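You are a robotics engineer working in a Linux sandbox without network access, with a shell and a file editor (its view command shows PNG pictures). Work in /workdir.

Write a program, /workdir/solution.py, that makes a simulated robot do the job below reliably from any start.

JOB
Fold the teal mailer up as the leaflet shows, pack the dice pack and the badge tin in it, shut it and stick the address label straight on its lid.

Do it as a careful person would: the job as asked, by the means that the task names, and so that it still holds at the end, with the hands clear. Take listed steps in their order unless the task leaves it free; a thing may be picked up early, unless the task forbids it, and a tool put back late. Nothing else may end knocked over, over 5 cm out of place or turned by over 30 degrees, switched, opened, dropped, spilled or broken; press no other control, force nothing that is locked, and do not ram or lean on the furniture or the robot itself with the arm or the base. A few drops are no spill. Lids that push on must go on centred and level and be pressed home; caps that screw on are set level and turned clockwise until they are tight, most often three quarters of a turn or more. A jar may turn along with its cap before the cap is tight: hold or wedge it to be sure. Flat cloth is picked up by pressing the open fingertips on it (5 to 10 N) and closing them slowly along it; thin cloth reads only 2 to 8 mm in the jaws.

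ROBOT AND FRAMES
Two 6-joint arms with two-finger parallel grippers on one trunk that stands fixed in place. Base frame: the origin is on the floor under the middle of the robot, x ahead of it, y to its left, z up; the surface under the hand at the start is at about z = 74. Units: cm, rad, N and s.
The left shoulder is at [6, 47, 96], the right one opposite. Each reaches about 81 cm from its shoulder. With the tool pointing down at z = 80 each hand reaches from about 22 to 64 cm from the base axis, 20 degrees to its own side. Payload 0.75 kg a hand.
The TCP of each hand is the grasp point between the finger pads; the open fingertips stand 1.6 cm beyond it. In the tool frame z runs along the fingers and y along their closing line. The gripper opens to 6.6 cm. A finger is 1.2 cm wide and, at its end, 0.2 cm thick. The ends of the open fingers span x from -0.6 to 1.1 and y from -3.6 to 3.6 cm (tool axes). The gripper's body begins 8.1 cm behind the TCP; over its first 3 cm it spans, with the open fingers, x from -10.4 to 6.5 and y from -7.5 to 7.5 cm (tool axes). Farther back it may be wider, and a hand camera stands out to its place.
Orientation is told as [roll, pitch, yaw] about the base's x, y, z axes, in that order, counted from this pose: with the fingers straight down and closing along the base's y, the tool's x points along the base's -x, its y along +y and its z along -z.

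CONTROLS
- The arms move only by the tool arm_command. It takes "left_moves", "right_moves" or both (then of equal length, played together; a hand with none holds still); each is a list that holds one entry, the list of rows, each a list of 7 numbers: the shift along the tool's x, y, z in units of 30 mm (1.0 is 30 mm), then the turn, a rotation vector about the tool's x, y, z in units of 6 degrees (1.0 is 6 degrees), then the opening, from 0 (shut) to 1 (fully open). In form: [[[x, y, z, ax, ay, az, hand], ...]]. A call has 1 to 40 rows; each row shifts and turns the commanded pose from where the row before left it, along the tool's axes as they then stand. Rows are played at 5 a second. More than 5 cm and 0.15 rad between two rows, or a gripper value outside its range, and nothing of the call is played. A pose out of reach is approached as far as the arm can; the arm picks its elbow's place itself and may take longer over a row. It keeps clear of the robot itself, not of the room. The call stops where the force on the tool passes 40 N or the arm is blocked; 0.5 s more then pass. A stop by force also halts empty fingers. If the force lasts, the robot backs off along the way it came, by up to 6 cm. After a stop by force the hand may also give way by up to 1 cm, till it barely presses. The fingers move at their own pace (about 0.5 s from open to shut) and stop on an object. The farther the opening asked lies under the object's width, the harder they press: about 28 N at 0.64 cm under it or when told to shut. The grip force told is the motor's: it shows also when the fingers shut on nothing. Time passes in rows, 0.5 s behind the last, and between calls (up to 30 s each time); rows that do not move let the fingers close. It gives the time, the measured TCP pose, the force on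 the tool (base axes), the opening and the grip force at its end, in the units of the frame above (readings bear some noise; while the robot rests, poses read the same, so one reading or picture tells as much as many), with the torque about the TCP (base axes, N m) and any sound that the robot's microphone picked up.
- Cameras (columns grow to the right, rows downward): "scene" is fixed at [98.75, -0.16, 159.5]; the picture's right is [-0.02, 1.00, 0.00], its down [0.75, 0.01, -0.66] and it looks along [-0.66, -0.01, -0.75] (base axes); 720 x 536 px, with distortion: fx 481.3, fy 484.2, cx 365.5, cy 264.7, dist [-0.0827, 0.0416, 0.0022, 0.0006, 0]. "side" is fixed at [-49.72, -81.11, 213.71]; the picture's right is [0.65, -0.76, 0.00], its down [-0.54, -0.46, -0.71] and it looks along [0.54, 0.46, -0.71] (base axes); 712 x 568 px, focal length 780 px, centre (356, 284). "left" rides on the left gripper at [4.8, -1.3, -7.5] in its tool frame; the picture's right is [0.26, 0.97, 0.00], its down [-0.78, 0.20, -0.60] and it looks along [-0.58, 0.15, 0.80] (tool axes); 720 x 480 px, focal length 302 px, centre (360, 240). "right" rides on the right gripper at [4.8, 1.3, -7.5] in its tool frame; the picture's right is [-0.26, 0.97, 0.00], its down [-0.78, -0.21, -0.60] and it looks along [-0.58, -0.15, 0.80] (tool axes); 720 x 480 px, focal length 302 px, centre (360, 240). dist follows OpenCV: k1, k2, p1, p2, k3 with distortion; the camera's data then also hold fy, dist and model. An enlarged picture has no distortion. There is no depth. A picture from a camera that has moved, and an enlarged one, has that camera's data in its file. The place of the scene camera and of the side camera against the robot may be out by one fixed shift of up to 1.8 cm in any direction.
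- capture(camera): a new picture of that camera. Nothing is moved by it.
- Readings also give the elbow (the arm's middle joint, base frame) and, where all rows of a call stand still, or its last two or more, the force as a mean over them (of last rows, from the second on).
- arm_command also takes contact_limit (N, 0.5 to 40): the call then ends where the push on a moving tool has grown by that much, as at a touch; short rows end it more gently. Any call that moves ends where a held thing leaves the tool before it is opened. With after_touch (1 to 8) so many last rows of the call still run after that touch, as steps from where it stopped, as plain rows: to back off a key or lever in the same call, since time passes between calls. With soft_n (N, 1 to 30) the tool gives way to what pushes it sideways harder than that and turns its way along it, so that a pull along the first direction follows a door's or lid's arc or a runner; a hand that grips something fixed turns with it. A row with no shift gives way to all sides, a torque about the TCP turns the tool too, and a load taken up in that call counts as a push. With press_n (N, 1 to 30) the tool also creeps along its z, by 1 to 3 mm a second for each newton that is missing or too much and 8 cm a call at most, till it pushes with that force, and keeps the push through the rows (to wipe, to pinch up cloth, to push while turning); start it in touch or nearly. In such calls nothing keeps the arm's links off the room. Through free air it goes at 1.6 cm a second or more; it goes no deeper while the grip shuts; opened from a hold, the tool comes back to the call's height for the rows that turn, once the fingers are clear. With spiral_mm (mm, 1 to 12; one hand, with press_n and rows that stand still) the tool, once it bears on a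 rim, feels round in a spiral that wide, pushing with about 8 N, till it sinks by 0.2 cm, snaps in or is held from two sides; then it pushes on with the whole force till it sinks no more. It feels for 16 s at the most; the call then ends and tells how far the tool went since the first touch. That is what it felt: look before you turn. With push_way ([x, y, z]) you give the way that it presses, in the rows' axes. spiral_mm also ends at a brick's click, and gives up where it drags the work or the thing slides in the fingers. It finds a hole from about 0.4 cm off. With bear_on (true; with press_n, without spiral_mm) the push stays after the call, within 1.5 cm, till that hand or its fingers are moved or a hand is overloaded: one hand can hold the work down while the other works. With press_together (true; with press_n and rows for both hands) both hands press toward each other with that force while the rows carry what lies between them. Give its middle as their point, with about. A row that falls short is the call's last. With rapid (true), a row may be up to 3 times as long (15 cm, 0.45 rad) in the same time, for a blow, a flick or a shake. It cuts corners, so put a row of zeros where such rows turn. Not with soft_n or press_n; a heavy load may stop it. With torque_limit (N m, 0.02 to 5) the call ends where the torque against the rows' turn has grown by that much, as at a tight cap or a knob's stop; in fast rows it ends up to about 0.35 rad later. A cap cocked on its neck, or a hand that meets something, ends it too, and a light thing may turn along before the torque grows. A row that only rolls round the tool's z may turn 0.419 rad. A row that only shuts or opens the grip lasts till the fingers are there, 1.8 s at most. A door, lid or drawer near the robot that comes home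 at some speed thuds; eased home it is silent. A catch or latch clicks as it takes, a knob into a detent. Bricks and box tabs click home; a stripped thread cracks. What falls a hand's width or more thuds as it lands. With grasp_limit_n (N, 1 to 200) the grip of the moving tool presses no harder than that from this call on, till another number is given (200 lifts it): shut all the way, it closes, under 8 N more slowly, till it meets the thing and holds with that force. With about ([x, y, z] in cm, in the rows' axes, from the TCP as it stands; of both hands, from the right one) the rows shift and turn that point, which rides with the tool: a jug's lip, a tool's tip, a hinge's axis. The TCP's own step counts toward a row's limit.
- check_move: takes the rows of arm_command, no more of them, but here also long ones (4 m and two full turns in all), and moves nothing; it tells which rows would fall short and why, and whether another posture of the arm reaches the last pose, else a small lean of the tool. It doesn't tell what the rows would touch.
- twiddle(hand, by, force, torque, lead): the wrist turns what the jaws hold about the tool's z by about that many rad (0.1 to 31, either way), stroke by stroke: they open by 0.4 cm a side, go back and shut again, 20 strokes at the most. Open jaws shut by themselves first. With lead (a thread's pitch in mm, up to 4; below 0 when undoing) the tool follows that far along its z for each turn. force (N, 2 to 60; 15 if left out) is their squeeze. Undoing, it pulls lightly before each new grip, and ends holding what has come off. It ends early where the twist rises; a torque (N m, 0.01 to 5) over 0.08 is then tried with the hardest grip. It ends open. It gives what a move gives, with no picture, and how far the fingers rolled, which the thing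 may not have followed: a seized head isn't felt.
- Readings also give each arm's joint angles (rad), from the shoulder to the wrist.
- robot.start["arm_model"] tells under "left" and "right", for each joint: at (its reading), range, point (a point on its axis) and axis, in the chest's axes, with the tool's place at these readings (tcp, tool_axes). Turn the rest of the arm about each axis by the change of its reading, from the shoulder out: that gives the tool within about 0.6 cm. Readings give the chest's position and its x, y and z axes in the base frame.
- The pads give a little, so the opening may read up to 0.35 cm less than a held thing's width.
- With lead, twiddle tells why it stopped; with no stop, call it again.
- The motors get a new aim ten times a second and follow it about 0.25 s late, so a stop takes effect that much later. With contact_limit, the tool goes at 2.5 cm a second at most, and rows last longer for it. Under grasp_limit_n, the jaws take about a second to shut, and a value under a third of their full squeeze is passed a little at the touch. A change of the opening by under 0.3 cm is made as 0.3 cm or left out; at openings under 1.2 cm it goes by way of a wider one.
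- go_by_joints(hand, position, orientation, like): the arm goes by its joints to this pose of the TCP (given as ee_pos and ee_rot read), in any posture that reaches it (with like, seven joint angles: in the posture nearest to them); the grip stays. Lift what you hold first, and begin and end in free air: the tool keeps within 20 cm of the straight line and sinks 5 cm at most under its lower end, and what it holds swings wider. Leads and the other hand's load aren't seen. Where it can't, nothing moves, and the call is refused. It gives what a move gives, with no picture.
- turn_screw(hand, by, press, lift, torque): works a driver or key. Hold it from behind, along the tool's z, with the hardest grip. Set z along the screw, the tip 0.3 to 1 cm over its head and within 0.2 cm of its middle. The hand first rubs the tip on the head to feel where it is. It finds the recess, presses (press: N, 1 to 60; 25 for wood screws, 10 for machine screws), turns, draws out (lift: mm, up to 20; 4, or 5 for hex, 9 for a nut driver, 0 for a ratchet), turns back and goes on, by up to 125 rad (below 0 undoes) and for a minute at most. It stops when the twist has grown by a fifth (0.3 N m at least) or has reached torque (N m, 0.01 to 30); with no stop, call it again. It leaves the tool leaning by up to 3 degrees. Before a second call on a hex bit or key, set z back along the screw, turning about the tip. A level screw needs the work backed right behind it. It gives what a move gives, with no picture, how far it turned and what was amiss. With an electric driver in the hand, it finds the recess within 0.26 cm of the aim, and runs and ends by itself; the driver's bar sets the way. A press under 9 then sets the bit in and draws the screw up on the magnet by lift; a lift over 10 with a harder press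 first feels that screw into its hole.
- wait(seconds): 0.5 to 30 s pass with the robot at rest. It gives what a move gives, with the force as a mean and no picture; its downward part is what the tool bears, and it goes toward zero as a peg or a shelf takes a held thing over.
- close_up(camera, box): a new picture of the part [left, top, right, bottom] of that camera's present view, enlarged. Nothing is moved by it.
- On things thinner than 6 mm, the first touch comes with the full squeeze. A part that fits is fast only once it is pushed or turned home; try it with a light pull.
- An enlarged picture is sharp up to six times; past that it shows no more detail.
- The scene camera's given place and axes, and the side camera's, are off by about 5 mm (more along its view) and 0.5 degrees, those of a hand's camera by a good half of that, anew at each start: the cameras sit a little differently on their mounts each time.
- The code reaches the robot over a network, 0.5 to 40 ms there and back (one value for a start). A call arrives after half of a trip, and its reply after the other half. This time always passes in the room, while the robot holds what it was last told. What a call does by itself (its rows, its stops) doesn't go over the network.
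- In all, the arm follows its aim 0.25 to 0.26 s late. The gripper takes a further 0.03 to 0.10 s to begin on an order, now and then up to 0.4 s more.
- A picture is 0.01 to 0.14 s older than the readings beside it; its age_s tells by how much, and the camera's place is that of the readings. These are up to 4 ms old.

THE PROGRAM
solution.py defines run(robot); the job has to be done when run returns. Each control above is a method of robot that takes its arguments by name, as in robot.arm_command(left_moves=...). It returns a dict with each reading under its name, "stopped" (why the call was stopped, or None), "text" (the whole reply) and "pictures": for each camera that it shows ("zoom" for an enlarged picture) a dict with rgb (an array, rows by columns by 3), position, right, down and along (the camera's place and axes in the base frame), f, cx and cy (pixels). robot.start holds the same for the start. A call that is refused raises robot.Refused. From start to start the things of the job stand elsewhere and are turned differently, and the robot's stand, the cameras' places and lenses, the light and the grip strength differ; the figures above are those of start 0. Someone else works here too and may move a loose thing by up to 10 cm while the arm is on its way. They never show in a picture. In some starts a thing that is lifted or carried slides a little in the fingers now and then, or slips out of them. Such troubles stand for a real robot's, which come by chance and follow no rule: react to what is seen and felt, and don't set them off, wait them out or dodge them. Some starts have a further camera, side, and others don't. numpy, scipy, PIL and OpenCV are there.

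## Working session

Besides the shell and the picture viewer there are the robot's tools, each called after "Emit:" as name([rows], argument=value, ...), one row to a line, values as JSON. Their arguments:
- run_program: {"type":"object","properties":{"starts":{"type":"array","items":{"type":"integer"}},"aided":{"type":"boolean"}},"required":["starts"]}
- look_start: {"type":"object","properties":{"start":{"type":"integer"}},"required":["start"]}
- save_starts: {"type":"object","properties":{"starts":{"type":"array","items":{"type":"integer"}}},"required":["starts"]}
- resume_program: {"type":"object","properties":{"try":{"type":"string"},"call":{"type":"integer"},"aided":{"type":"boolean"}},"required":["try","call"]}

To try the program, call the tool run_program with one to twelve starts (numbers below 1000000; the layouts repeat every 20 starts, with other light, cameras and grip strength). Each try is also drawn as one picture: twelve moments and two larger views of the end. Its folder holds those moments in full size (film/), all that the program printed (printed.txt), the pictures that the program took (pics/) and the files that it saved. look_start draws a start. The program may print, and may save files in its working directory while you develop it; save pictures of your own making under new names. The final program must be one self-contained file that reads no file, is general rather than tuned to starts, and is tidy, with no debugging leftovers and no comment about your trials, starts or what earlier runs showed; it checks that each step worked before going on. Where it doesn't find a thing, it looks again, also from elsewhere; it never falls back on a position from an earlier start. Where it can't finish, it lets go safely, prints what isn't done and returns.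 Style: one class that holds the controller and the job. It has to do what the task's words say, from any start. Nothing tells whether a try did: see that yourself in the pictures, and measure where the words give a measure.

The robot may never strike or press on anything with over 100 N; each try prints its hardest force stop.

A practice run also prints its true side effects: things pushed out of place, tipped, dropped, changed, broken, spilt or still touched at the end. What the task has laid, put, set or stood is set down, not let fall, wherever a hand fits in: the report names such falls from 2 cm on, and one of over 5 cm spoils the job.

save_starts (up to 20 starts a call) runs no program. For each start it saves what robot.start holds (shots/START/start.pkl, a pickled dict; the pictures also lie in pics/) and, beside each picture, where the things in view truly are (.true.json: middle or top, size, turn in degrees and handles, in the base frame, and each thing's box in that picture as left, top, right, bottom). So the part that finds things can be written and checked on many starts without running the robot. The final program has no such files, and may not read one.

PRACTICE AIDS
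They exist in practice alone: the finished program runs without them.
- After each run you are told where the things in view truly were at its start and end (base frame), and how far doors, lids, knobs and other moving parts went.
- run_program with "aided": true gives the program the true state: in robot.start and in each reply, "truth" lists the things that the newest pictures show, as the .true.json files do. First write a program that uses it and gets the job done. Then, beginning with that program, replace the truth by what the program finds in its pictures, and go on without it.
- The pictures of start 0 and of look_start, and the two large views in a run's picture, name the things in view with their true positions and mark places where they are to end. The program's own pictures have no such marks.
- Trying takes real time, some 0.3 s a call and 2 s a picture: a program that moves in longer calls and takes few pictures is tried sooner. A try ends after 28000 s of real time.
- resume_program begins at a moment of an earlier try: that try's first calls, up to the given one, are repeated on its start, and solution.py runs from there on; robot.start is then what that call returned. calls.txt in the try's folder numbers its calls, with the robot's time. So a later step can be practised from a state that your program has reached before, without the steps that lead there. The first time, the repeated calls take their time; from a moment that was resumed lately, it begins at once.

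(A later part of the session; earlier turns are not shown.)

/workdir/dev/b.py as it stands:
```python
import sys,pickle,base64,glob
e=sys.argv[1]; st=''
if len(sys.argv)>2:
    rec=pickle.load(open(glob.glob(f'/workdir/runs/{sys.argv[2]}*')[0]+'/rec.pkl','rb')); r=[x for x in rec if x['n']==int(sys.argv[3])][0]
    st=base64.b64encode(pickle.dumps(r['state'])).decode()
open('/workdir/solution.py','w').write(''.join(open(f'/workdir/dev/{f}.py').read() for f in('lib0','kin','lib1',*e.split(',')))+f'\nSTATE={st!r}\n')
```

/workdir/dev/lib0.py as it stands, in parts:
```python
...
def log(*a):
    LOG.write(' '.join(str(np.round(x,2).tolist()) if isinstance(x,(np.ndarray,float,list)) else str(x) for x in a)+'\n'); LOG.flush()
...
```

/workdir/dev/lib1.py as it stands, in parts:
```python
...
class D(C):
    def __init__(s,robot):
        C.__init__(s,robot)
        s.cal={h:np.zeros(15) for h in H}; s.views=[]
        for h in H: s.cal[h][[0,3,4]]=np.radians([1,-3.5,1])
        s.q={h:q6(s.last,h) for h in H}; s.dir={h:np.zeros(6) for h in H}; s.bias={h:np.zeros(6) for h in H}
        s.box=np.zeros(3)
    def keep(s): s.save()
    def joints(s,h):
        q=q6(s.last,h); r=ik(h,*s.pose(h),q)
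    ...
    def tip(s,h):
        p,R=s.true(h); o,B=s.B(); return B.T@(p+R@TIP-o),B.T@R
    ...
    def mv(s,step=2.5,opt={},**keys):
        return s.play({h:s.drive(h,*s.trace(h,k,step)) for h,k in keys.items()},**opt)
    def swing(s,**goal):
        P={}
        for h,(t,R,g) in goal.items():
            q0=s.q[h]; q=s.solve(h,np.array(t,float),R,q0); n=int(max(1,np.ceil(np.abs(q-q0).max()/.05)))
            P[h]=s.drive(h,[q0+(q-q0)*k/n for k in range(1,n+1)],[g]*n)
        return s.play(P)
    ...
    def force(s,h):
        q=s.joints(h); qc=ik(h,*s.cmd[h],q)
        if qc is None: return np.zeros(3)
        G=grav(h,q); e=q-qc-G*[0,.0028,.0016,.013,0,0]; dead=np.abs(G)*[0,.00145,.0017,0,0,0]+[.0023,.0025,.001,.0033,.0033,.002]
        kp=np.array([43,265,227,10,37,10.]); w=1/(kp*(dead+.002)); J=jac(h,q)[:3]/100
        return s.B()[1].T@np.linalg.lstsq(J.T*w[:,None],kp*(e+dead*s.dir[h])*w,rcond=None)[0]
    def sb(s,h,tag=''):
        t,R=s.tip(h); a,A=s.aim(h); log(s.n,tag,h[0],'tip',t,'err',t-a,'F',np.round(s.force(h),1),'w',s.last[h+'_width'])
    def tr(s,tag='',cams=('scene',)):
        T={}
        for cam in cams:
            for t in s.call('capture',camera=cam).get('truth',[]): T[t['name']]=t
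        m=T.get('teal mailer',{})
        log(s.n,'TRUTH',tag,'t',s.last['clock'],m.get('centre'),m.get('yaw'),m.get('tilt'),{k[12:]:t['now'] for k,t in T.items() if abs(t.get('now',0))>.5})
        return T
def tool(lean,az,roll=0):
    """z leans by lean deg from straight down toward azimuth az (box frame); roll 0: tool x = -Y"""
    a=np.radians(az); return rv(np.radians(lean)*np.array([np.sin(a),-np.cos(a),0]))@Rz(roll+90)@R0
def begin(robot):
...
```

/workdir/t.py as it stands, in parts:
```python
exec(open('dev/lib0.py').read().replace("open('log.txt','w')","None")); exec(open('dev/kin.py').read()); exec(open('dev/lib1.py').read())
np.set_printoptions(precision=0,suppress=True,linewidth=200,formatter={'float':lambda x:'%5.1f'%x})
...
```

View /workdir/v/a.png

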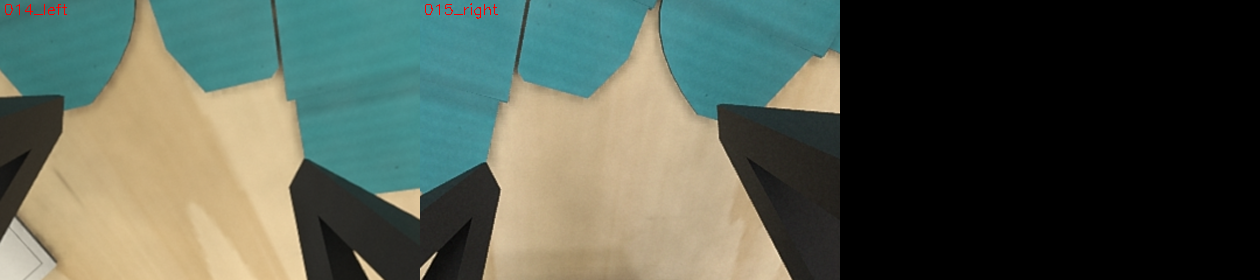

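```bash
cd /workdir; head -30 runs/010*/calls.txt | tr '\n' ';'; dev/m . 3 420 crop=200,60,560,300 034 037 039 041 043 045
```

```text
1 1.1 s go_by_joints;2 2.4 s go_by_joints;3 5.0 s arm_command;4 5.0 s capture;5 5.1 s capture;6 9.9 s arm_command;7 10.0 s capture;8 10.1 s capture;9 18.7 s arm_command;10 20.0 s arm_command;11 20.0 s capture;12 20.1 s capture;13 23.8 s arm_command;14 23.9 s capture;15 23.9 s capture;16 32.6 s arm_command;17 34.3 s arm_command;18 34.4 s capture;19 34.5 s capture;20 39.2 s wait;21 47.9 s arm_command;22 56.4 s arm_command;23 57.6 s arm_command;24 59.4 s arm_command;25 60.7 s arm_command;26 60.8 s capture;27 61.5 s arm_command;28 61.6 s capture;29 62.3 s arm_command;30 62.4 s capture;
```

View /workdir/v/a.png

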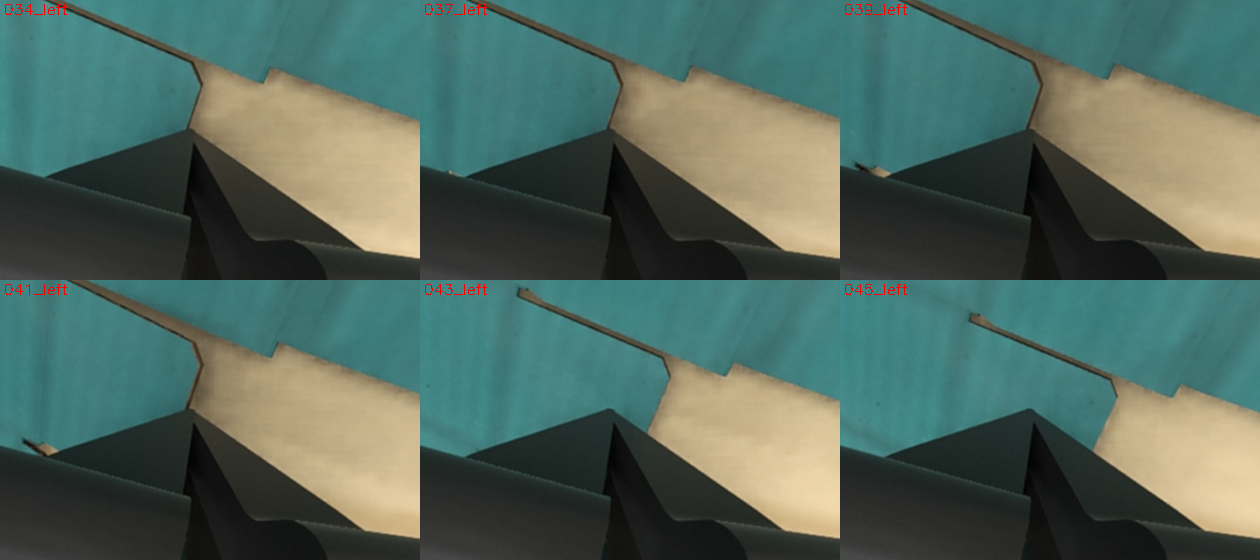

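```bash
cd /workdir; python3 - <<'E'
s=open('dev/lib1.py').read()
s=s.replace("        s.box=np.zeros(3)\n","        s.box=np.zeros(3)\n    def fing(s,t,R,g,side): return np.array(t,float)-R[:,1]*side*(g*3.3+.1)\n")
open('dev/lib1.py','w').write(s)
E
cat > dev/e4.py <<'E'
def run(robot):
    c=begin(robot)
    try:
        RR=tool(10,180)
        c.swing(left=((-15,7.8,9),tool(40,0),1),right=((5,3,6),RR,0))
        c.mv(right=[((5,3,1.2),),((5,3,-1.5),None,None,4)]); c.sb('right')
        for X,Y,lean,push in((-13.9,7.8,40,2.8),(-21.6,0,40,1.2),(-13.15,17.5,40,2.)):
            RL=tool(lean,0); side=-np.sign(RL[2,1]); K=lambda x,z,n=1:(c.fing((x,Y,z),RL,1,side),RL,1,n)
            c.mv(left=[K(X-.8,5),K(X-.8,1),K(X-.8,-.1,3)]); c.sb('left')
            c.mv(left=[K(X+push,-.1,5)]); c.tr('pushed',('left',))
            for z in(.3,.6,.9,1.2,1.5,1.8,2.2,2.6):
                c.mv(left=[K(X+push+z*.15,z)]); t,R=c.tip('left'); log(t+R[:,1]*side*3.4,c.force('left')); c.tr('lift',('left',))
            c.mv(left=[K(X-2,2),K(X-2,7)]); c.tr('released',('left',))
    finally: c.keep()
E
python3 dev/b.py e4 010 20
```

```text
(no output)
```

Emit:
resume_program(try="runs/010_start14", call=20, aided=true)

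```text
start 14: the program ran to its end; ended at 96 s after 67 calls; force stops 0; side effects: mailer is still touched; picture: runs/011_start14/film.png
truly, at the start (base frame, cm): teal mailer middle [32.6, 1.7, 74.1], turned -103.0 degrees; dice pack middle [39.8, 39.2, 74.9], turned -36.0 degrees; teal mailer inside top [33.0, 1.7, 74.3], turned -103.0 degrees; badge tin middle [49.3, 39.2, 74.8], turned -11.0 degrees; address label middle [34.6, -36.4, 81.5], turned -88.0 degrees; teal mailer right back ear middle [38.1, -11.1, 74.1], turned to 0.0 degrees (shut 90.0, open 0.0); teal mailer right outer wall middle [29.9, -10.3, 74.1], turned to -0.0 degrees (shut 90.0, open 0.0); teal mailer right wall top middle [29.2, -13.5, 74.1], turned to 0.0 degrees (shut 90.0, open 0.0); teal mailer right inner wall middle [28.5, -16.6, 74.1], turned to 0.0 degrees (shut 90.0, open 0.0); teal mailer back wall middle [40.7, -0.1, 74.1], turned to -0.0 degrees (shut 90.0, open 0.0); teal mailer right front ear middle [22.1, -7.6, 74.1], turned to -0.0 degrees (shut 90.0, open 0.0); teal mailer right lid wing middle [46.5, -12.0, 74.1], turned to 0.0 degrees (shut 90.0, open 0.0); teal mailer left inner wall middle [36.6, 20.1, 74.1], turned to 0.0 degrees (shut 90.0, open 0.0); teal mailer left wall top middle [35.9, 17.0, 74.1], turned to 0.0 degrees (shut 90.0, open 0.0); teal mailer lid middle [48.7, -1.8, 74.1], turned to -0.0 degrees (shut 90.0, open 0.0); teal mailer front wall middle [24.4, 3.5, 74.1], turned to 0.0 degrees (shut 90.0, open 0.0)
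truly, at the end (base frame, cm): teal mailer middle [33.5, 2.5, 74.1], turned -106.0 degrees; dice pack middle [39.8, 39.2, 74.9], turned -36.0 degrees; teal mailer inside top [33.9, 2.4, 74.3], turned -106.0 degrees; badge tin middle [49.3, 39.2, 74.8], turned -11.0 degrees; address label middle [34.6, -36.4, 81.5], turned -88.0 degrees; teal mailer back wall middle [41.5, 0.2, 74.1], turned to 0.0 degrees (shut 90.0, open 0.0); teal mailer right outer wall middle [30.2, -9.4, 74.2], turned to 0.0 degrees (shut 90.0, open 0.0); teal mailer right back ear middle [38.4, -10.7, 74.2], turned to 0.1 degrees (shut 90.0, open 0.0); teal mailer right wall top middle [29.3, -12.5, 74.2], turned to -0.0 degrees (shut 90.0, open 0.0); teal mailer left lid wing middle [52.2, 8.0, 74.2], turned to 0.9 degrees (shut 90.0, open 0.0); teal mailer front wall middle [25.5, 4.7, 74.2], turned to 0.2 degrees (shut 90.0, open 0.0); teal mailer right front ear middle [22.5, -6.3, 74.2], turned to 0.0 degrees (shut 90.0, open 0.0); teal mailer left back ear middle [44.4, 11.2, 74.7], turned to 14.1 degrees (shut 90.0, open 0.0); teal mailer right inner wall middle [28.5, -15.6, 74.2], turned to -0.0 degrees (shut 90.0, open 0.0); teal mailer right lid wing middle [46.7, -11.9, 74.2], turned to 0.0 degrees (shut 90.0, open 0.0); teal mailer lid middle [49.4, -2.0, 74.2], turned to -0.0 degrees (shut 90.0, open 0.0)
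truly, parts that move: teal mailer right back ear turns from 90 (shut) to 0 (open) degrees: 0 at the start, 0 to 0.1 on the way, 0.1 at the end; teal mailer right outer wall turns from 90 (shut) to 0 (open) degrees: -0 at the start, -0 to 0.1 on the way, 0 at the end; teal mailer right wall top turns from 90 (shut) to 0 (open) degrees: 0 at the start, 0 to 0 on the way, -0 at the end; teal mailer right inner wall turns from 90 (shut) to 0 (open) degrees: 0 at the start, 0 to 0 on the way, -0 at the end; teal mailer back wall turns from 90 (shut) to 0 (open) degrees: -0 at the start, -0 to 0.1 on the way, 0 at the end; teal mailer right front ear turns from 90 (shut) to 0 (open) degrees: -0 at the start, -0 to -0 on the way, 0 at the end; teal mailer right lid wing turns from 90 (shut) to 0 (open) degrees: 0 at the start, 0 to 0 on the way, 0 at the end; teal mailer left inner wall turns from 90 (shut) to 0 (open) degrees: 0 at the start, 0 to 0 on the way, 0 at the end
```

```bash
cd /workdir; dev/l
```

```text
/workdir/runs/011_start14
24  r tip [4.35 3.19 0.28] err [-0.65 0.19 1.78] F [4.7 -1.7 8.4] w 0.0
25  l tip [-12.1 7.74 2.21] err [0 -0.06 0.12] F [-0.3 -0.5 0.8] w 6.58
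27 TRUTH pushed t 62.8 [33.2 2.3 74.1] -104.0 0 {}
[-14.29 9.5 0.11] [-6.92 -1.12 6.09]
29 TRUTH lift t 63.6 [33.2 2.3 74.1] -104.0 0 {'left back ear': 0.6}
[-14.29 9.52 0.44] [-6.95 -1.19 5.7]
31 TRUTH lift t 64.4 [33.2 2.3 74.1] -104.0 0 {'left back ear': 4.2}
[-14.21 9.7 0.79] [-6.8 -0.84 5.64]
33 TRUTH lift t 65.2 [33.3 2.3 74.1] -105.0 0 {'left back ear': 9.0}
[-14.12 9.74 1.2] [-6.6 -0.65 5.2]
35 TRUTH lift t 66.0 [33.3 2.3 74.1] -105.0 0 {'left back ear': 13.4}
[-14.04 9.61 1.52] [-6.43 -0.63 4.82]
37 TRUTH lift t 66.9 [33.3 2.3 74.1] -105.0 0 {'left back ear': 17.0}
[-13.88 9.62 2.0] [-6.58 -1.09 5.47]
39 TRUTH lift t 67.7 [33.3 2.3 74.1] -105.0 0 {'left back ear': 20.9}
[-13.53 9.6 2.7] [-6.05 -0.93 5.22]
41 TRUTH lift t 68.5 [33.3 2.3 74.1] -105.0 0 {'left back ear': 29.8}
[-13.06 9.56 3.37] [-4.98 -0.24 4.22]
43 TRUTH lift t 69.3 [33.3 2.3 74.1] -105.0 0 {'left back ear': 39.2}
45 TRUTH released t 70.9 [33.3 2.3 74.1] -105.0 0 {'left back ear': 14.2}
46  l tip [-19.84 -0.06 2.42] err [-0.05 -0.06 0.34] F [-0.8 -1.1 2.0] w 6.54
48 TRUTH pushed t 75.1 [33.3 2.4 74.1] -105.0 0 {'left back ear': 14.1}
[-20.04 -0.36 0.4] [1.14 0.2 -0.92]
50 TRUTH lift t 75.9 [33.3 2.4 74.1] -105.0 0 {'left back ear': 14.1}
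[-20.06 -0.28 0.63] [1.36 0.77 -1.95]
52 TRUTH lift t 76.7 [33.3 2.4 74.1] -105.0 0 {'left back ear': 14.1}
[-20.07 -0.13 0.95] [1.44 1.2 -2.47]
54 TRUTH lift t 77.5 [33.3 2.4 74.1] -105.0 0 {'left back ear': 14.1}
[-20.06 -0.05 1.28] [1.51 1.62 -2.69]
56 TRUTH lift t 78.3 [33.3 2.4 74.1] -105.0 0 {'left back ear': 14.1}
[-20.04 -0.08 1.61] [0.93 0.79 -1.43]
58 TRUTH lift t 79.2 [33.3 2.4 74.1] -105.0 0 {'left back ear': 14.1}
[-20.0 -0.27 1.79] [0.21 -0.37 0.3]
60 TRUTH lift t 80.1 [33.3 2.4 74.1] -105.0 0 {'left back ear': 14.1}
[-20.02 -0.15 2.32] [0.01 -0.2 0.51]
62 TRUTH lift t 80.9 [33.3 2.4 74.1] -105.0 0 {'left back ear': 14.1}
[-20.03 -0.13 2.74] [-0.3 -0.43 0.73]
64 TRUTH lift t 81.7 [33.3 2.4 74.1] -105.0 0 {'left back ear': 14.1}
66 TRUTH released t 83.1 [33.3 2.4 74.1] -105.0 0 {}
67  l tip [-11.19 17.48 2.23] err [0.15 -0.02 0.14] F [0.4 0.5 -0.2] w 6.61
69 TRUTH pushed t 88.1 [33.4 2.4 74.1] -105.0 0 {'left back ear': 14.1}
[-13.11 18.43 0.19] [-2.59 0.25 1.9]
71 TRUTH lift t 88.9 [33.4 2.4 74.1] -105.0 0 {'left lid wing': 1.6 'left back ear': 14.1}
[-11.23 17.7 0.79] [0.22 0.95 -0.33]
73 TRUTH lift t 89.7 [33.5 2.5 74.1] -106.0 0 {'left lid wing': 0.9 'left back ear': 14.1}
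[-10.8 17.46 1.04] [0.75 0.86 -0.76]
75 TRUTH lift t 90.5 [33.5 2.5 74.1] -106.0 0 {'left lid wing': 0.9 'left back ear': 14.1}
[-10.78 17.54 1.41] [0.72 0.99 -0.61]
77 TRUTH lift t 91.3 [33.5 2.5 74.1] -106.0 0 {'left lid wing': 0.9 'left back ear': 14.1}
[-10.76 17.56 1.79] [0.63 0.98 -0.35]
79 TRUTH lift t 92.1 [33.5 2.5 74.1] -106.0 0 {'left lid wing': 0.9 'left back ear': 14.1}
[-10.79 17.48 1.88] [0.3 0.34 -0.29]
81 TRUTH lift t 93.0 [33.5 2.5 74.1] -106.0 0 {'left lid wing': 0.9 'left back ear': 14.1}
[-10.79 17.57 2.31] [0.16 0.36 -0.05]
83 TRUTH lift t 93.8 [33.5 2.5 74.1] -106.0 0 {'left lid wing': 0.9 'left back ear': 14.1}
[-10.72 17.65 2.83] [0.65 1.23 -0.72]
85 TRUTH lift t 94.6 [33.5 2.5 74.1] -106.0 0 {'left lid wing': 0.9 'left back ear': 14.1}
87 TRUTH released t 96.0 [33.5 2.5 74.1] -106.0 0 {'left lid wing': 0.9 'left back ear': 14.1}
```

```bash
cd /workdir; ls; wc -l dev/*.py; cat dev/lib0.py dev/kin.py
```

```text
cal.pkl
dev
fit0.py
fit1.py
fit2.py
geo.py
pics
rect.py
runs
shots
solution.py
start0
t.py
v
    6 dev/b.py
   20 dev/e1.py
   33 dev/e2.py
   26 dev/e3.py
   14 dev/e4.py
   12 dev/e5.py
   28 dev/kin.py
   52 dev/lib0.py
  157 dev/lib1.py
  348 total
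import copy, base64, json, pickle, numpy as np, cv2
from scipy.spatial.transform import Rotation as Rot
R0=np.diag([-1.,1,-1])
def rv(v): return Rot.from_rotvec(v).as_matrix()
def lg(R): return Rot.from_matrix(R).as_rotvec()
def rpy(a): return Rot.from_euler('xyz',a).as_matrix()@R0
def Rz(d): return rv([0,0,np.radians(d)])
def Ry(d): return rv([0,np.radians(d),0])
def Rx(d): return rv([np.radians(d),0,0])
def unit(v): v=np.array(v,float); return v/np.linalg.norm(v)
def frame(z,x):
    z=unit(z); x=np.array(x,float); x=unit(x-z*(x@z)); return np.stack([x,np.cross(z,x),z],1)
H=('left','right')
LOG=open('log.txt','w')
def log(*a):
    LOG.write(' '.join(str(np.round(x,2).tolist()) if isinstance(x,(np.ndarray,float,list)) else str(x) for x in a)+'\n'); LOG.flush()
class C:
    def __init__(s,robot):
        s.r=robot; s.last=robot.start; s.n=0; s.rec=[]
        s.cmd={h:s.pose(h) for h in H}; s.g={h:min(1,s.last[h+'_width']/6.59) for h in H}
    def pose(s,h): return np.array(s.last[h+'_ee_pos']),rpy(s.last[h+'_ee_rot'])
    def call(s,name,**k):
        r=getattr(s.r,name)(**k); s.n+=1
        if 'left_ee_pos' in r: s.last=r
        rr={a:b for a,b in r.items() if a!='pictures'}
        rr['cams']={c:{a:b for a,b in p.items() if a!='rgb'} for c,p in r['pictures'].items()}
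        s.rec.append(dict(state=copy.deepcopy({k:v for k,v in s.__dict__.items() if k not in('r','rec','last','views')}),n=s.n,name=name,args=k,r=rr,cmd=dict(s.cmd),last={a:b for a,b in s.last.items() if a not in('pictures','truth')}))
        return r
    def save(s): pickle.dump(s.rec,open('rec.pkl','wb'))
    def rows(s,h,poses):
        p,R=s.cmd[h]; out=[]
        for q,Q,g in poses:
            out.append([*map(float,R.T@(q-p)/3),*map(float,np.degrees(lg(R.T@Q))/6),float(g)]); p,R=q,Q
        s.cmd[h]=(p,R); s.g[h]=g
        return out
    def line(s,h,p=None,R=None,g=None,n=None,step=3.,turn=.13):
        p0,R0_=s.cmd[h]; p=p0 if p is None else np.array(p,float); R=R0_ if R is None else R
        g=s.g[h] if g is None else g
        w=lg(R0_.T@R)
        n=n or int(max(1,np.ceil(np.linalg.norm(p-p0)/step),np.ceil(np.linalg.norm(w)/turn)))
        return [(p0+(p-p0)*k/n,R0_@rv(w*k/n),g) for k in range(1,n+1)]
    def play(s,paths,**k):
        n=max(map(len,paths.values()))
        paths={h:v+[v[-1]]*(n-len(v)) for h,v in paths.items()}
        for i in range(0,n,40):
            r=s.call('arm_command',**{h+'_moves':[s.rows(h,v[i:i+40])] for h,v in paths.items()},**k)
            if r['stopped']: log('STOP',r['stopped']); break
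        return r
    def go(s,h,p=None,R=None,g=None,n=None,step=3.,**k): return s.play({h:s.line(h,p,R,g,n,step)},**k)
    def st(s,h,tag=''):
        p,R=s.pose(h); q,Q=s.cmd[h]
        log(s.n,tag,h,'t',s.last['clock'],'p',p,'p-cmd',p-q,'rot',np.degrees(lg(R@Q.T)),'F',s.last[h+'_ft_force'],'w',s.last[h+'_width'])
L1,L2,L3,OFF=np.hypot(30,6),30.,20.,np.arctan2(6,30)
SG={'left':-1,'right':1}
LO=np.array([-3.054,-1.815,.035,-3.054,-1.833,-3.054]); HI=np.array([3.054,1.222,3.107,3.054,2.199,3.054])
T0=np.array([[0,0,1.],[0,1,0],[-1,0,0]])
def rx(a): c,s=np.cos(a),np.sin(a); return np.array([[1,0,0],[0,c,-s],[0,s,c]])
def ry(a): c,s=np.cos(a),np.sin(a); return np.array([[c,0,s],[0,1,0],[-s,0,c]])
def rz(a): c,s=np.cos(a),np.sin(a); return np.array([[c,-s,0],[s,c,0],[0,0,1]])
def chain(h,q):
    s=SG[h]; S=np.array([6,-47.*s,96])
    A=rz(s*q[0]); B=A@ry(q[1]); E=S+B@[6,0,30]; Cc=B@ry(q[2]-np.pi/2); W=E+Cc@[30,0,0]
    D=Cc@rx(s*q[3]); F=D@ry(q[4]); G=F@rx(s*q[5]); P=W+G@[20,0,0]
    axes=np.array([[0,0,s],A[:,1],A[:,1],s*Cc[:,0],D[:,1],s*F[:,0]]); pts=np.array([S,S,E,W,W,W])
    return P,G@T0,axes,pts
def fk(h,q): return chain(h,q)[:2]
def jac(h,q):
    P,R,a,p=chain(h,q); return np.vstack([np.cross(a,P-p).T,a.T])
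def ik(h,p,R,near=None):
    s=SG[h]; w=np.array(p)-L3*R[:,2]-[6,-47.*s,96]; r=np.hypot(w[0],w[1]); d=np.hypot(r,w[2])
    if d>L1+L2-1e-6: return None
    hd=np.arctan2(w[1],w[0]); bend=np.arccos((d*d-L1*L1-L2*L2)/(2*L1*L2))
    q2=np.arctan2(r,w[2])-np.arctan2(L2*np.sin(bend),L1+L2*np.cos(bend))-OFF; q3=bend+OFF
    M=(rz(hd)@ry(q2+q3-np.pi/2)).T@R@T0.T
    b=np.arccos(np.clip(M[0,0],-1,1)); a=np.arctan2(M[1,0],-M[2,0]); c=np.arctan2(M[0,1],M[0,2])
    wr=lambda x:(x+np.pi)%(2*np.pi)-np.pi
    qs=[np.array([s*hd,q2,q3,s*a,b,s*c]),np.array([s*hd,q2,q3,s*wr(a+np.pi),-b,s*wr(c+np.pi)])]
    if near is None: return qs[0]
    return min(qs,key=lambda q:np.abs(q-near).sum())
def q6(r,h): return np.delete(np.array(r[h+'_joint angles']),2)
```

```bash
cd /workdir; cat dev/lib1.py dev/e4.py dev/b.py dev/l dev/m
```

```text
from scipy.ndimage import map_coordinates
from scipy.optimize import least_squares
TABLE=74.; TIP=np.array([.31,0,1.6])
def mount(h):
    s=SG[h]; M=np.array([[-.256*s,.9667,0],[-.775,-.205*s,-.597],[-.577,-.153*s,.802]]).T
    return np.array([4.81,1.28*s,-7.53]),Rot.from_matrix(M).as_matrix()
def grav(h,q):
    P,R,a,p=chain(h,q); pts=[((p[1]+p[2])/2,.8,2),((p[2]+p[3])/2,.9,3),(P-R[:,2]*11-R[:,0]*2.5,.9,6)]
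    return np.array([sum(m*9.8*np.cross((c-p[i])/100,[0,0,-1])@a[i] for c,m,n in pts if i<n) for i in range(6)])
SEG=[((1.2,-11.28),(9,-11.28)),((9.3,-11.05),(11.3,-10.9)),((11.3,-10.97),(13.87,-9.52)),((13.9,-9.5),(13.9,-6.1)),((13.4,-5.74),(9.6,-5.74)),
((9.6,-5.51),(15.3,-5.51)),((15.5,-5.08),(21.6,-4.8)),((21.57,-4.8),(21.57,-4)),((21.57,-1.7),(21.57,1.7)),((21.57,4),(21.57,4.8)),((21.6,4.8),(15.5,5.08)),((15.3,5.51),(9.6,5.51)),
((9.6,5.74),(13.4,5.74)),((13.9,6.1),(13.9,9.5)),((13.87,9.52),(11.3,10.97)),((11.3,10.9),(9.3,11.05)),((9.32,11.87),(10.32,12.47)),((10.56,12.65),(11.86,14.05)),((11.94,14.17),(13.16,16.03)),((13.14,16),(13.14,19.3)),((13.2,19.3),(8.4,21)),((7.67,21.9),(7.67,25)),((5.6,27),(0,27)),
((8.42,1.75),(8.42,3.95)),((8.91,3.95),(8.91,1.75)),((8.42,-3.95),(8.42,-1.75)),((8.91,-1.75),(8.91,-3.95))]
def outline():
    P=[];N=[]
    for a,b in SEG:
        a,b=np.array(a),np.array(b); L=np.linalg.norm(b-a); n=np.array([b[1]-a[1],a[0]-b[0]])/L; m=max(2,int(L/.5))
        for t in (np.arange(m)+.5)/m*.9+.05:
            for s in(1,-1): P.append([*((a+(b-a)*t)*[s,1]),.3]); N.append([*(n*[s,1]),0])
    return np.array(P),np.array(N)
def finger_edges():
    xa,xb,y,z,sa,ya,sb,yb,th=-.176,.803,3.338,1.588,.35,.094,.215,.39,.274; P=[];D=[]
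    for s in(1,-1):
        m=np.array([1,s,1]); A=np.array([xa,y,z]);B=np.array([xb,y,z]);B2=B+[0,th,0]
        for a,b,ts in((A,B,np.linspace(.2,.8,8)),(A+3*np.array([-sa,ya,-1]),A,np.linspace(0,.9,10)),(B2,B2+2.5*np.array([sb,yb,-1]),np.linspace(.12,1,10))):
            for t in ts: P.append((a+(b-a)*t)*m); D.append(unit(b-a)*m*s)
    return np.array(P),np.array(D)
def pr(X,c,R): d=(X-c)@R; return d[:,:2]/np.maximum(d[:,2:],.5)*302.1+[359.5,239.5]
def scan(I,u,n,rad,block=None):
    s=np.arange(-rad,rad+.01,.5); S=u[:,None]+n[:,None]*s[None,:,None]
    g=lambda I:map_coordinates(I,[S[...,1],S[...,0]],order=1,mode='nearest')
    v=g(I); d=v[:,:-4]-v[:,4:]; sm=s[2:-2]
    if block is not None: d=d*(g(block)[:,2:-2]<.1)
    k=(d*(1-.3*np.abs(sm)/rad)).argmax(1); w=np.clip(d,0,None)*(np.abs(sm[None]-sm[k][:,None])<=2)
    e=u+n*((w*sm).sum(1)/(w.sum(1)+1e-6))[:,None]
    return e,d.max(1)*((e>3)&(e<np.array(I.shape[::-1])-4)).all(1)
def normals(u,u2):
    t=u2-u; n=np.stack([-t[:,1],t[:,0]],1); return n/(np.linalg.norm(n,axis=1)[:,None]+1e-9)
class D(C):
    def __init__(s,robot):
        C.__init__(s,robot)
        s.cal={h:np.zeros(15) for h in H}; s.views=[]
        for h in H: s.cal[h][[0,3,4]]=np.radians([1,-3.5,1])
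        s.q={h:q6(s.last,h) for h in H}; s.dir={h:np.zeros(6) for h in H}; s.bias={h:np.zeros(6) for h in H}
        s.box=np.zeros(3)
    def fing(s,t,R,g,side): return np.array(t,float)-R[:,1]*side*(g*3.3+.1)
    def keep(s): s.save()
    def joints(s,h):
        q=q6(s.last,h); r=ik(h,*s.pose(h),q)
        return r if r is not None and np.abs(r-q).max()<.004 else q
    def true(s,h,q=None,cal=None):
        cal=s.cal[h] if cal is None else cal; p,R=fk(h,(s.joints(h) if q is None else q)+cal[:6]); return p+cal[6:9],R
    def lens(s,h,cal): c,M=mount(h); return c+cal[9:12],rv(cal[12:15])@M
    def eye(s,h,q,cal): p,R=s.true(h,q,cal); c,M=s.lens(h,cal); return p+R@c,R@M
    def B(s,box=None): box=s.box if box is None else box; return np.array([box[0],box[1],TABLE]),rz(box[2])
    def tip(s,h):
        p,R=s.true(h); o,B=s.B(); return B.T@(p+R@TIP-o),B.T@R
    def aim(s,h):
        p,R=s.true(h,s.q[h]); o,B=s.B(); return B.T@(p+R@TIP-o),B.T@R
    def look(s,h):
        im=s.call('capture',camera=h)['pictures'][h]['rgb'].astype(np.float32)
        t=(im[...,1]+im[...,2])/2-im[...,0]; br=im.max(2)
        dark=cv2.dilate(cv2.morphologyEx(((br<110)&(t<15)).astype(np.uint8),cv2.MORPH_OPEN,np.ones((9,9))),np.ones((7,7))).astype(np.float32)
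        v=dict(h=h,q=s.joints(h),t=np.clip(t,10,60),br=br,dark=dark,w=s.last[h+'_width']); s.views.append(v); return v
    def edges(s,v,c,R,rad):
        P,N=outline(); o,B=s.B(); X=P@B.T+o; u=pr(X,c,R); n=normals(u,pr(X+np.cross([0,0,1],N@B.T)*.05,c,R))
        n*=np.sign(((pr(X+N@B.T*.05,c,R)-u)*n).sum(1))[:,None]
        e,w=scan(v['t'],u,n,rad,v['dark']); ok=(w>15)&((X-c)@R[:,2]>3); return P[ok],e[ok],n[ok]
    def calibrate(s,views):
        o,B=s.B(); FP,FD=finger_edges(); obs=[]
        for v in views:
            c,R=s.eye(v['h'],v['q'],s.cal[v['h']])
            for rad in(45,45,30,20,12,8,5,3):
                P,e,n=s.edges(v,c,R,rad); X=P@B.T+o
                x=least_squares(lambda x:np.r_[((pr(X,c+x[:3],rv(x[3:])@R)-e)*n).sum(1),x[:3]*.3,x[3:]*3],np.zeros(6),loss='cauchy',f_scale=max(.5,rad/5)).x
                c,R=c+x[:3],rv(x[3:])@R
            obs.append(s.edges(v,c,R,3))
        sig=np.r_[np.radians([1.5,.7,.7,3,1.2,2]),.5,.5,.5,.25,.25,.25,.006,.006,.006]; mean=np.zeros(15); mean[[0,3,4]]=np.radians([1,-3.5,1])
        for rad in(16,8,3):
            fo=[]
            for v in views:
                c,M=s.lens(v['h'],s.cal[v['h']]); u=pr(FP,c,M); n=normals(u,pr(FP+FD*.01,c,M)); e,w=scan(v['br'],u,n,rad); fo.append((e,n*(w>20)[:,None]))
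            def res(x):
                cal={'left':x[:15],'right':x[15:30]}; o,B=s.B(x[30:]); r=[]
                for v,(P,e,n),(fe,fn) in zip(views,obs,fo):
                    k=cal[v['h']]; r.append(((pr(P@B.T+o,*s.eye(v['h'],v['q'],k))-e)*n).sum(1)); r.append(((pr(FP,*s.lens(v['h'],k))-fe)*fn).sum(1))
                r=np.concatenate(r); f=max(1,rad/3); r=np.sign(r)*f*np.sqrt(np.log1p((r/f)**2))
                return np.r_[r*.3,(x[:15]-mean)/sig,(x[15:30]-mean)/sig]
            sol=least_squares(res,np.r_[s.cal['left'],s.cal['right'],s.box],x_scale=np.r_[sig,sig,1,1,.02],max_nfev=25); x=sol.x
            s.cal={'left':x[:15],'right':x[15:30]}; s.box=x[30:]
        log('cal med px',float(np.median(abs(sol.fun))/.3),'n',[len(o[0]) for o in obs],'box',s.box[:2],np.degrees(s.box[2]))
        for h in H: k=s.cal[h]; log(h,np.degrees(k[:6]),k[6:12],np.degrees(k[12:]))
    def solve(s,h,t,R,near):
        o,B=s.B(); R=B@R; q=ik(h,o+B@t-R@TIP-s.cal[h][6:9],R,near+s.cal[h][:6])
        if q is None: raise ValueError(f'out of reach {h} {t}')
        return q-s.cal[h][:6]
    def drive(s,h,qs,gs):
        out=[]
        for q,g in zip(qs,gs):
            s.dir[h]=np.clip(s.dir[h]+(q-s.q[h])/.002,-1,1); s.q[h]=q; G=grav(h,q)
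            sag=G*[0,.0028,.0016,.013,0,0]; dead=np.abs(G)*[0,.00145,.0017,0,0,0]+[.0023,.0025,.001,.0033,.0033,.002]
            out.append((*fk(h,q-sag+dead*s.dir[h]-s.bias[h]),g))
        return out
    def trace(s,h,keys,step=2.5):
        t0,R0_=s.aim(h); g0=s.g[h]; q=s.q[h]; qs=[];gs=[]
        for key in keys:
            t=t0 if key[0] is None else np.array(key[0],float); R=R0_ if len(key)<2 or key[1] is None else key[1]; g=g0 if len(key)<3 or key[2] is None else key[2]
            w=lg(R0_.T@R); n=int(max(1,np.ceil(np.linalg.norm(t-t0)/step),np.ceil(np.linalg.norm(w)/.1),key[3] if len(key)>3 else 1))
            for k in range(1,n+1): q=s.solve(h,t0+(t-t0)*k/n,R0_@rv(w*k/n),q); qs.append(q); gs.append(g0+(g-g0)*k/n)
            t0,R0_,g0=t,R,g
        return qs,gs
    def mv(s,step=2.5,opt={},**keys):
        return s.play({h:s.drive(h,*s.trace(h,k,step)) for h,k in keys.items()},**opt)
    def swing(s,**goal):
        P={}
        for h,(t,R,g) in goal.items():
            q0=s.q[h]; q=s.solve(h,np.array(t,float),R,q0); n=int(max(1,np.ceil(np.abs(q-q0).max()/.05)))
            P[h]=s.drive(h,[q0+(q-q0)*k/n for k in range(1,n+1)],[g]*n)
        return s.play(P)
    def settle(s,*hs,n=2):
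        for i in range(n):
            e={h:s.joints(h)-s.q[h] for h in hs}
            if all(np.linalg.norm(s.tip(h)[0]-s.aim(h)[0])<.08 for h in hs): return
            for h in hs: s.bias[h]=s.bias[h]+np.clip(e[h],-.02,.02)
            s.play({h:s.drive(h,[s.q[h]]*2,[s.g[h]]*2) for h in hs})
    def jump(s,h,p,R):
        s.call('go_by_joints',hand=h,position=list(map(float,p)),orientation=list(map(float,Rot.from_matrix(R@R0).as_euler('xyz'))))
        s.cmd[h]=(np.array(p,float),R); s.q[h]=s.joints(h)
    def force(s,h):
        q=s.joints(h); qc=ik(h,*s.cmd[h],q)
        if qc is None: return np.zeros(3)
        G=grav(h,q); e=q-qc-G*[0,.0028,.0016,.013,0,0]; dead=np.abs(G)*[0,.00145,.0017,0,0,0]+[.0023,.0025,.001,.0033,.0033,.002]
        kp=np.array([43,265,227,10,37,10.]); w=1/(kp*(dead+.002)); J=jac(h,q)[:3]/100
        return s.B()[1].T@np.linalg.lstsq(J.T*w[:,None],kp*(e+dead*s.dir[h])*w,rcond=None)[0]
    def sb(s,h,tag=''):
        t,R=s.tip(h); a,A=s.aim(h); log(s.n,tag,h[0],'tip',t,'err',t-a,'F',np.round(s.force(h),1),'w',s.last[h+'_width'])
    def tr(s,tag='',cams=('scene',)):
        T={}
        for cam in cams:
            for t in s.call('capture',camera=cam).get('truth',[]): T[t['name']]=t
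        m=T.get('teal mailer',{})
        log(s.n,'TRUTH',tag,'t',s.last['clock'],m.get('centre'),m.get('yaw'),m.get('tilt'),{k[12:]:t['now'] for k,t in T.items() if abs(t.get('now',0))>.5})
        return T
def tool(lean,az,roll=0):
    """z leans by lean deg from straight down toward azimuth az (box frame); roll 0: tool x = -Y"""
    a=np.radians(az); return rv(np.radians(lean)*np.array([np.sin(a),-np.cos(a),0]))@Rz(roll+90)@R0
def begin(robot):
    if STATE:
        c=D(robot); c.__dict__.update(pickle.loads(base64.b64decode(STATE))); return c
    c=D(robot); T={t['name']:t for t in robot.start['truth']}; m=T['teal mailer']; c.box=np.array([*m['centre'][:2],np.radians(m['yaw'])])
    for h in H: c.jump(h,[33,-24.*SG[h],98],R0)
    V=[]
    for t,lean,az,roll in [((13,4,17),15,150,0),((12,-2,9),10,180,60),((13,8,10),10,120,-60),((15,4,13),35,100,10),((12,8,13),30,230,90)]:
        c.swing(**{h:((t[0]*SG[h],*t[1:]),tool(lean,az if h=='right' else 180-az,roll*SG[h]),1.) for h in H})
        for h in H: c.sb(h); V.append(c.look(h))
    c.calibrate(V); c.call('wait',seconds=.5); log('CALIBRATED',c.n)
    return c
def run(robot):
    c=begin(robot)
    try:
        RR=tool(10,180)
        c.swing(left=((-15,7.8,9),tool(40,0),1),right=((5,3,6),RR,0))
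        c.mv(right=[((5,3,1.2),),((5,3,-1.5),None,None,4)]); c.sb('right')
        for X,Y,lean,push in((-13.9,7.8,40,2.8),(-21.6,0,40,1.2),(-13.15,17.5,40,2.)):
            RL=tool(lean,0); side=-np.sign(RL[2,1]); K=lambda x,z,n=1:(c.fing((x,Y,z),RL,1,side),RL,1,n)
            c.mv(left=[K(X-.8,5),K(X-.8,1),K(X-.8,-.1,3)]); c.sb('left')
            c.mv(left=[K(X+push,-.1,5)]); c.tr('pushed',('left',))
            for z in(.3,.6,.9,1.2,1.5,1.8,2.2,2.6):
                c.mv(left=[K(X+push+z*.15,z)]); t,R=c.tip('left'); log(t+R[:,1]*side*3.4,c.force('left')); c.tr('lift',('left',))
            c.mv(left=[K(X-2,2),K(X-2,7)]); c.tr('released',('left',))
    finally: c.keep()
import sys,pickle,base64,glob
e=sys.argv[1]; st=''
if len(sys.argv)>2:
    rec=pickle.load(open(glob.glob(f'/workdir/runs/{sys.argv[2]}*')[0]+'/rec.pkl','rb')); r=[x for x in rec if x['n']==int(sys.argv[3])][0]
    st=base64.b64encode(pickle.dumps(r['state'])).decode()
open('/workdir/solution.py','w').write(''.join(open(f'/workdir/dev/{f}.py').read() for f in('lib0','kin','lib1',*e.split(',')))+f'\nSTATE={st!r}\n')
#!/bin/bash
d=$(ls -d /workdir/runs/* | tail -1); echo $d; sed 's/,//g; s/-0\.0\b/0/g' $d/log.txt | cut -c1-260; grep -A30 Traceback $d/printed.txt | tail -8
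#!/usr/bin/env python3
import sys,glob,cv2,numpy as np,os
# usage: m run cols scale [crop=x0,y0,x1,y1] names...
d=sorted(glob.glob('/workdir/runs/*'))[-1] if sys.argv[1]=='.' else glob.glob(f'/workdir/runs/{sys.argv[1]}*')[0]
cols=int(sys.argv[2]); w=int(sys.argv[3]); args=sys.argv[4:]; crop=None
if args[0].startswith('crop='): crop=list(map(int,args.pop(0)[5:].split(',')))
a=[]
for n in args:
    for f in sorted(glob.glob(f'{d}/{n}*.png' if '/' in n else f'{d}/pics/{n}*.png')):
        im=cv2.imread(f)
        if crop: im=im[crop[1]:crop[3],crop[0]:crop[2]]
        hh=a[0].shape[0] if a else int(w*im.shape[0]/im.shape[1])
        im=cv2.resize(im,(w,hh),interpolation=cv2.INTER_AREA if w<im.shape[1] else cv2.INTER_CUBIC); cv2.putText(im,os.path.basename(f)[:-4],(3,14),0,.5,(0,0,255),1); a.append(im)
while len(a)%cols: a.append(a[0]*0)
cv2.imwrite('/workdir/v/a.png',np.vstack([np.hstack(a[i:i+cols]) for i in range(0,len(a),cols)]))
```

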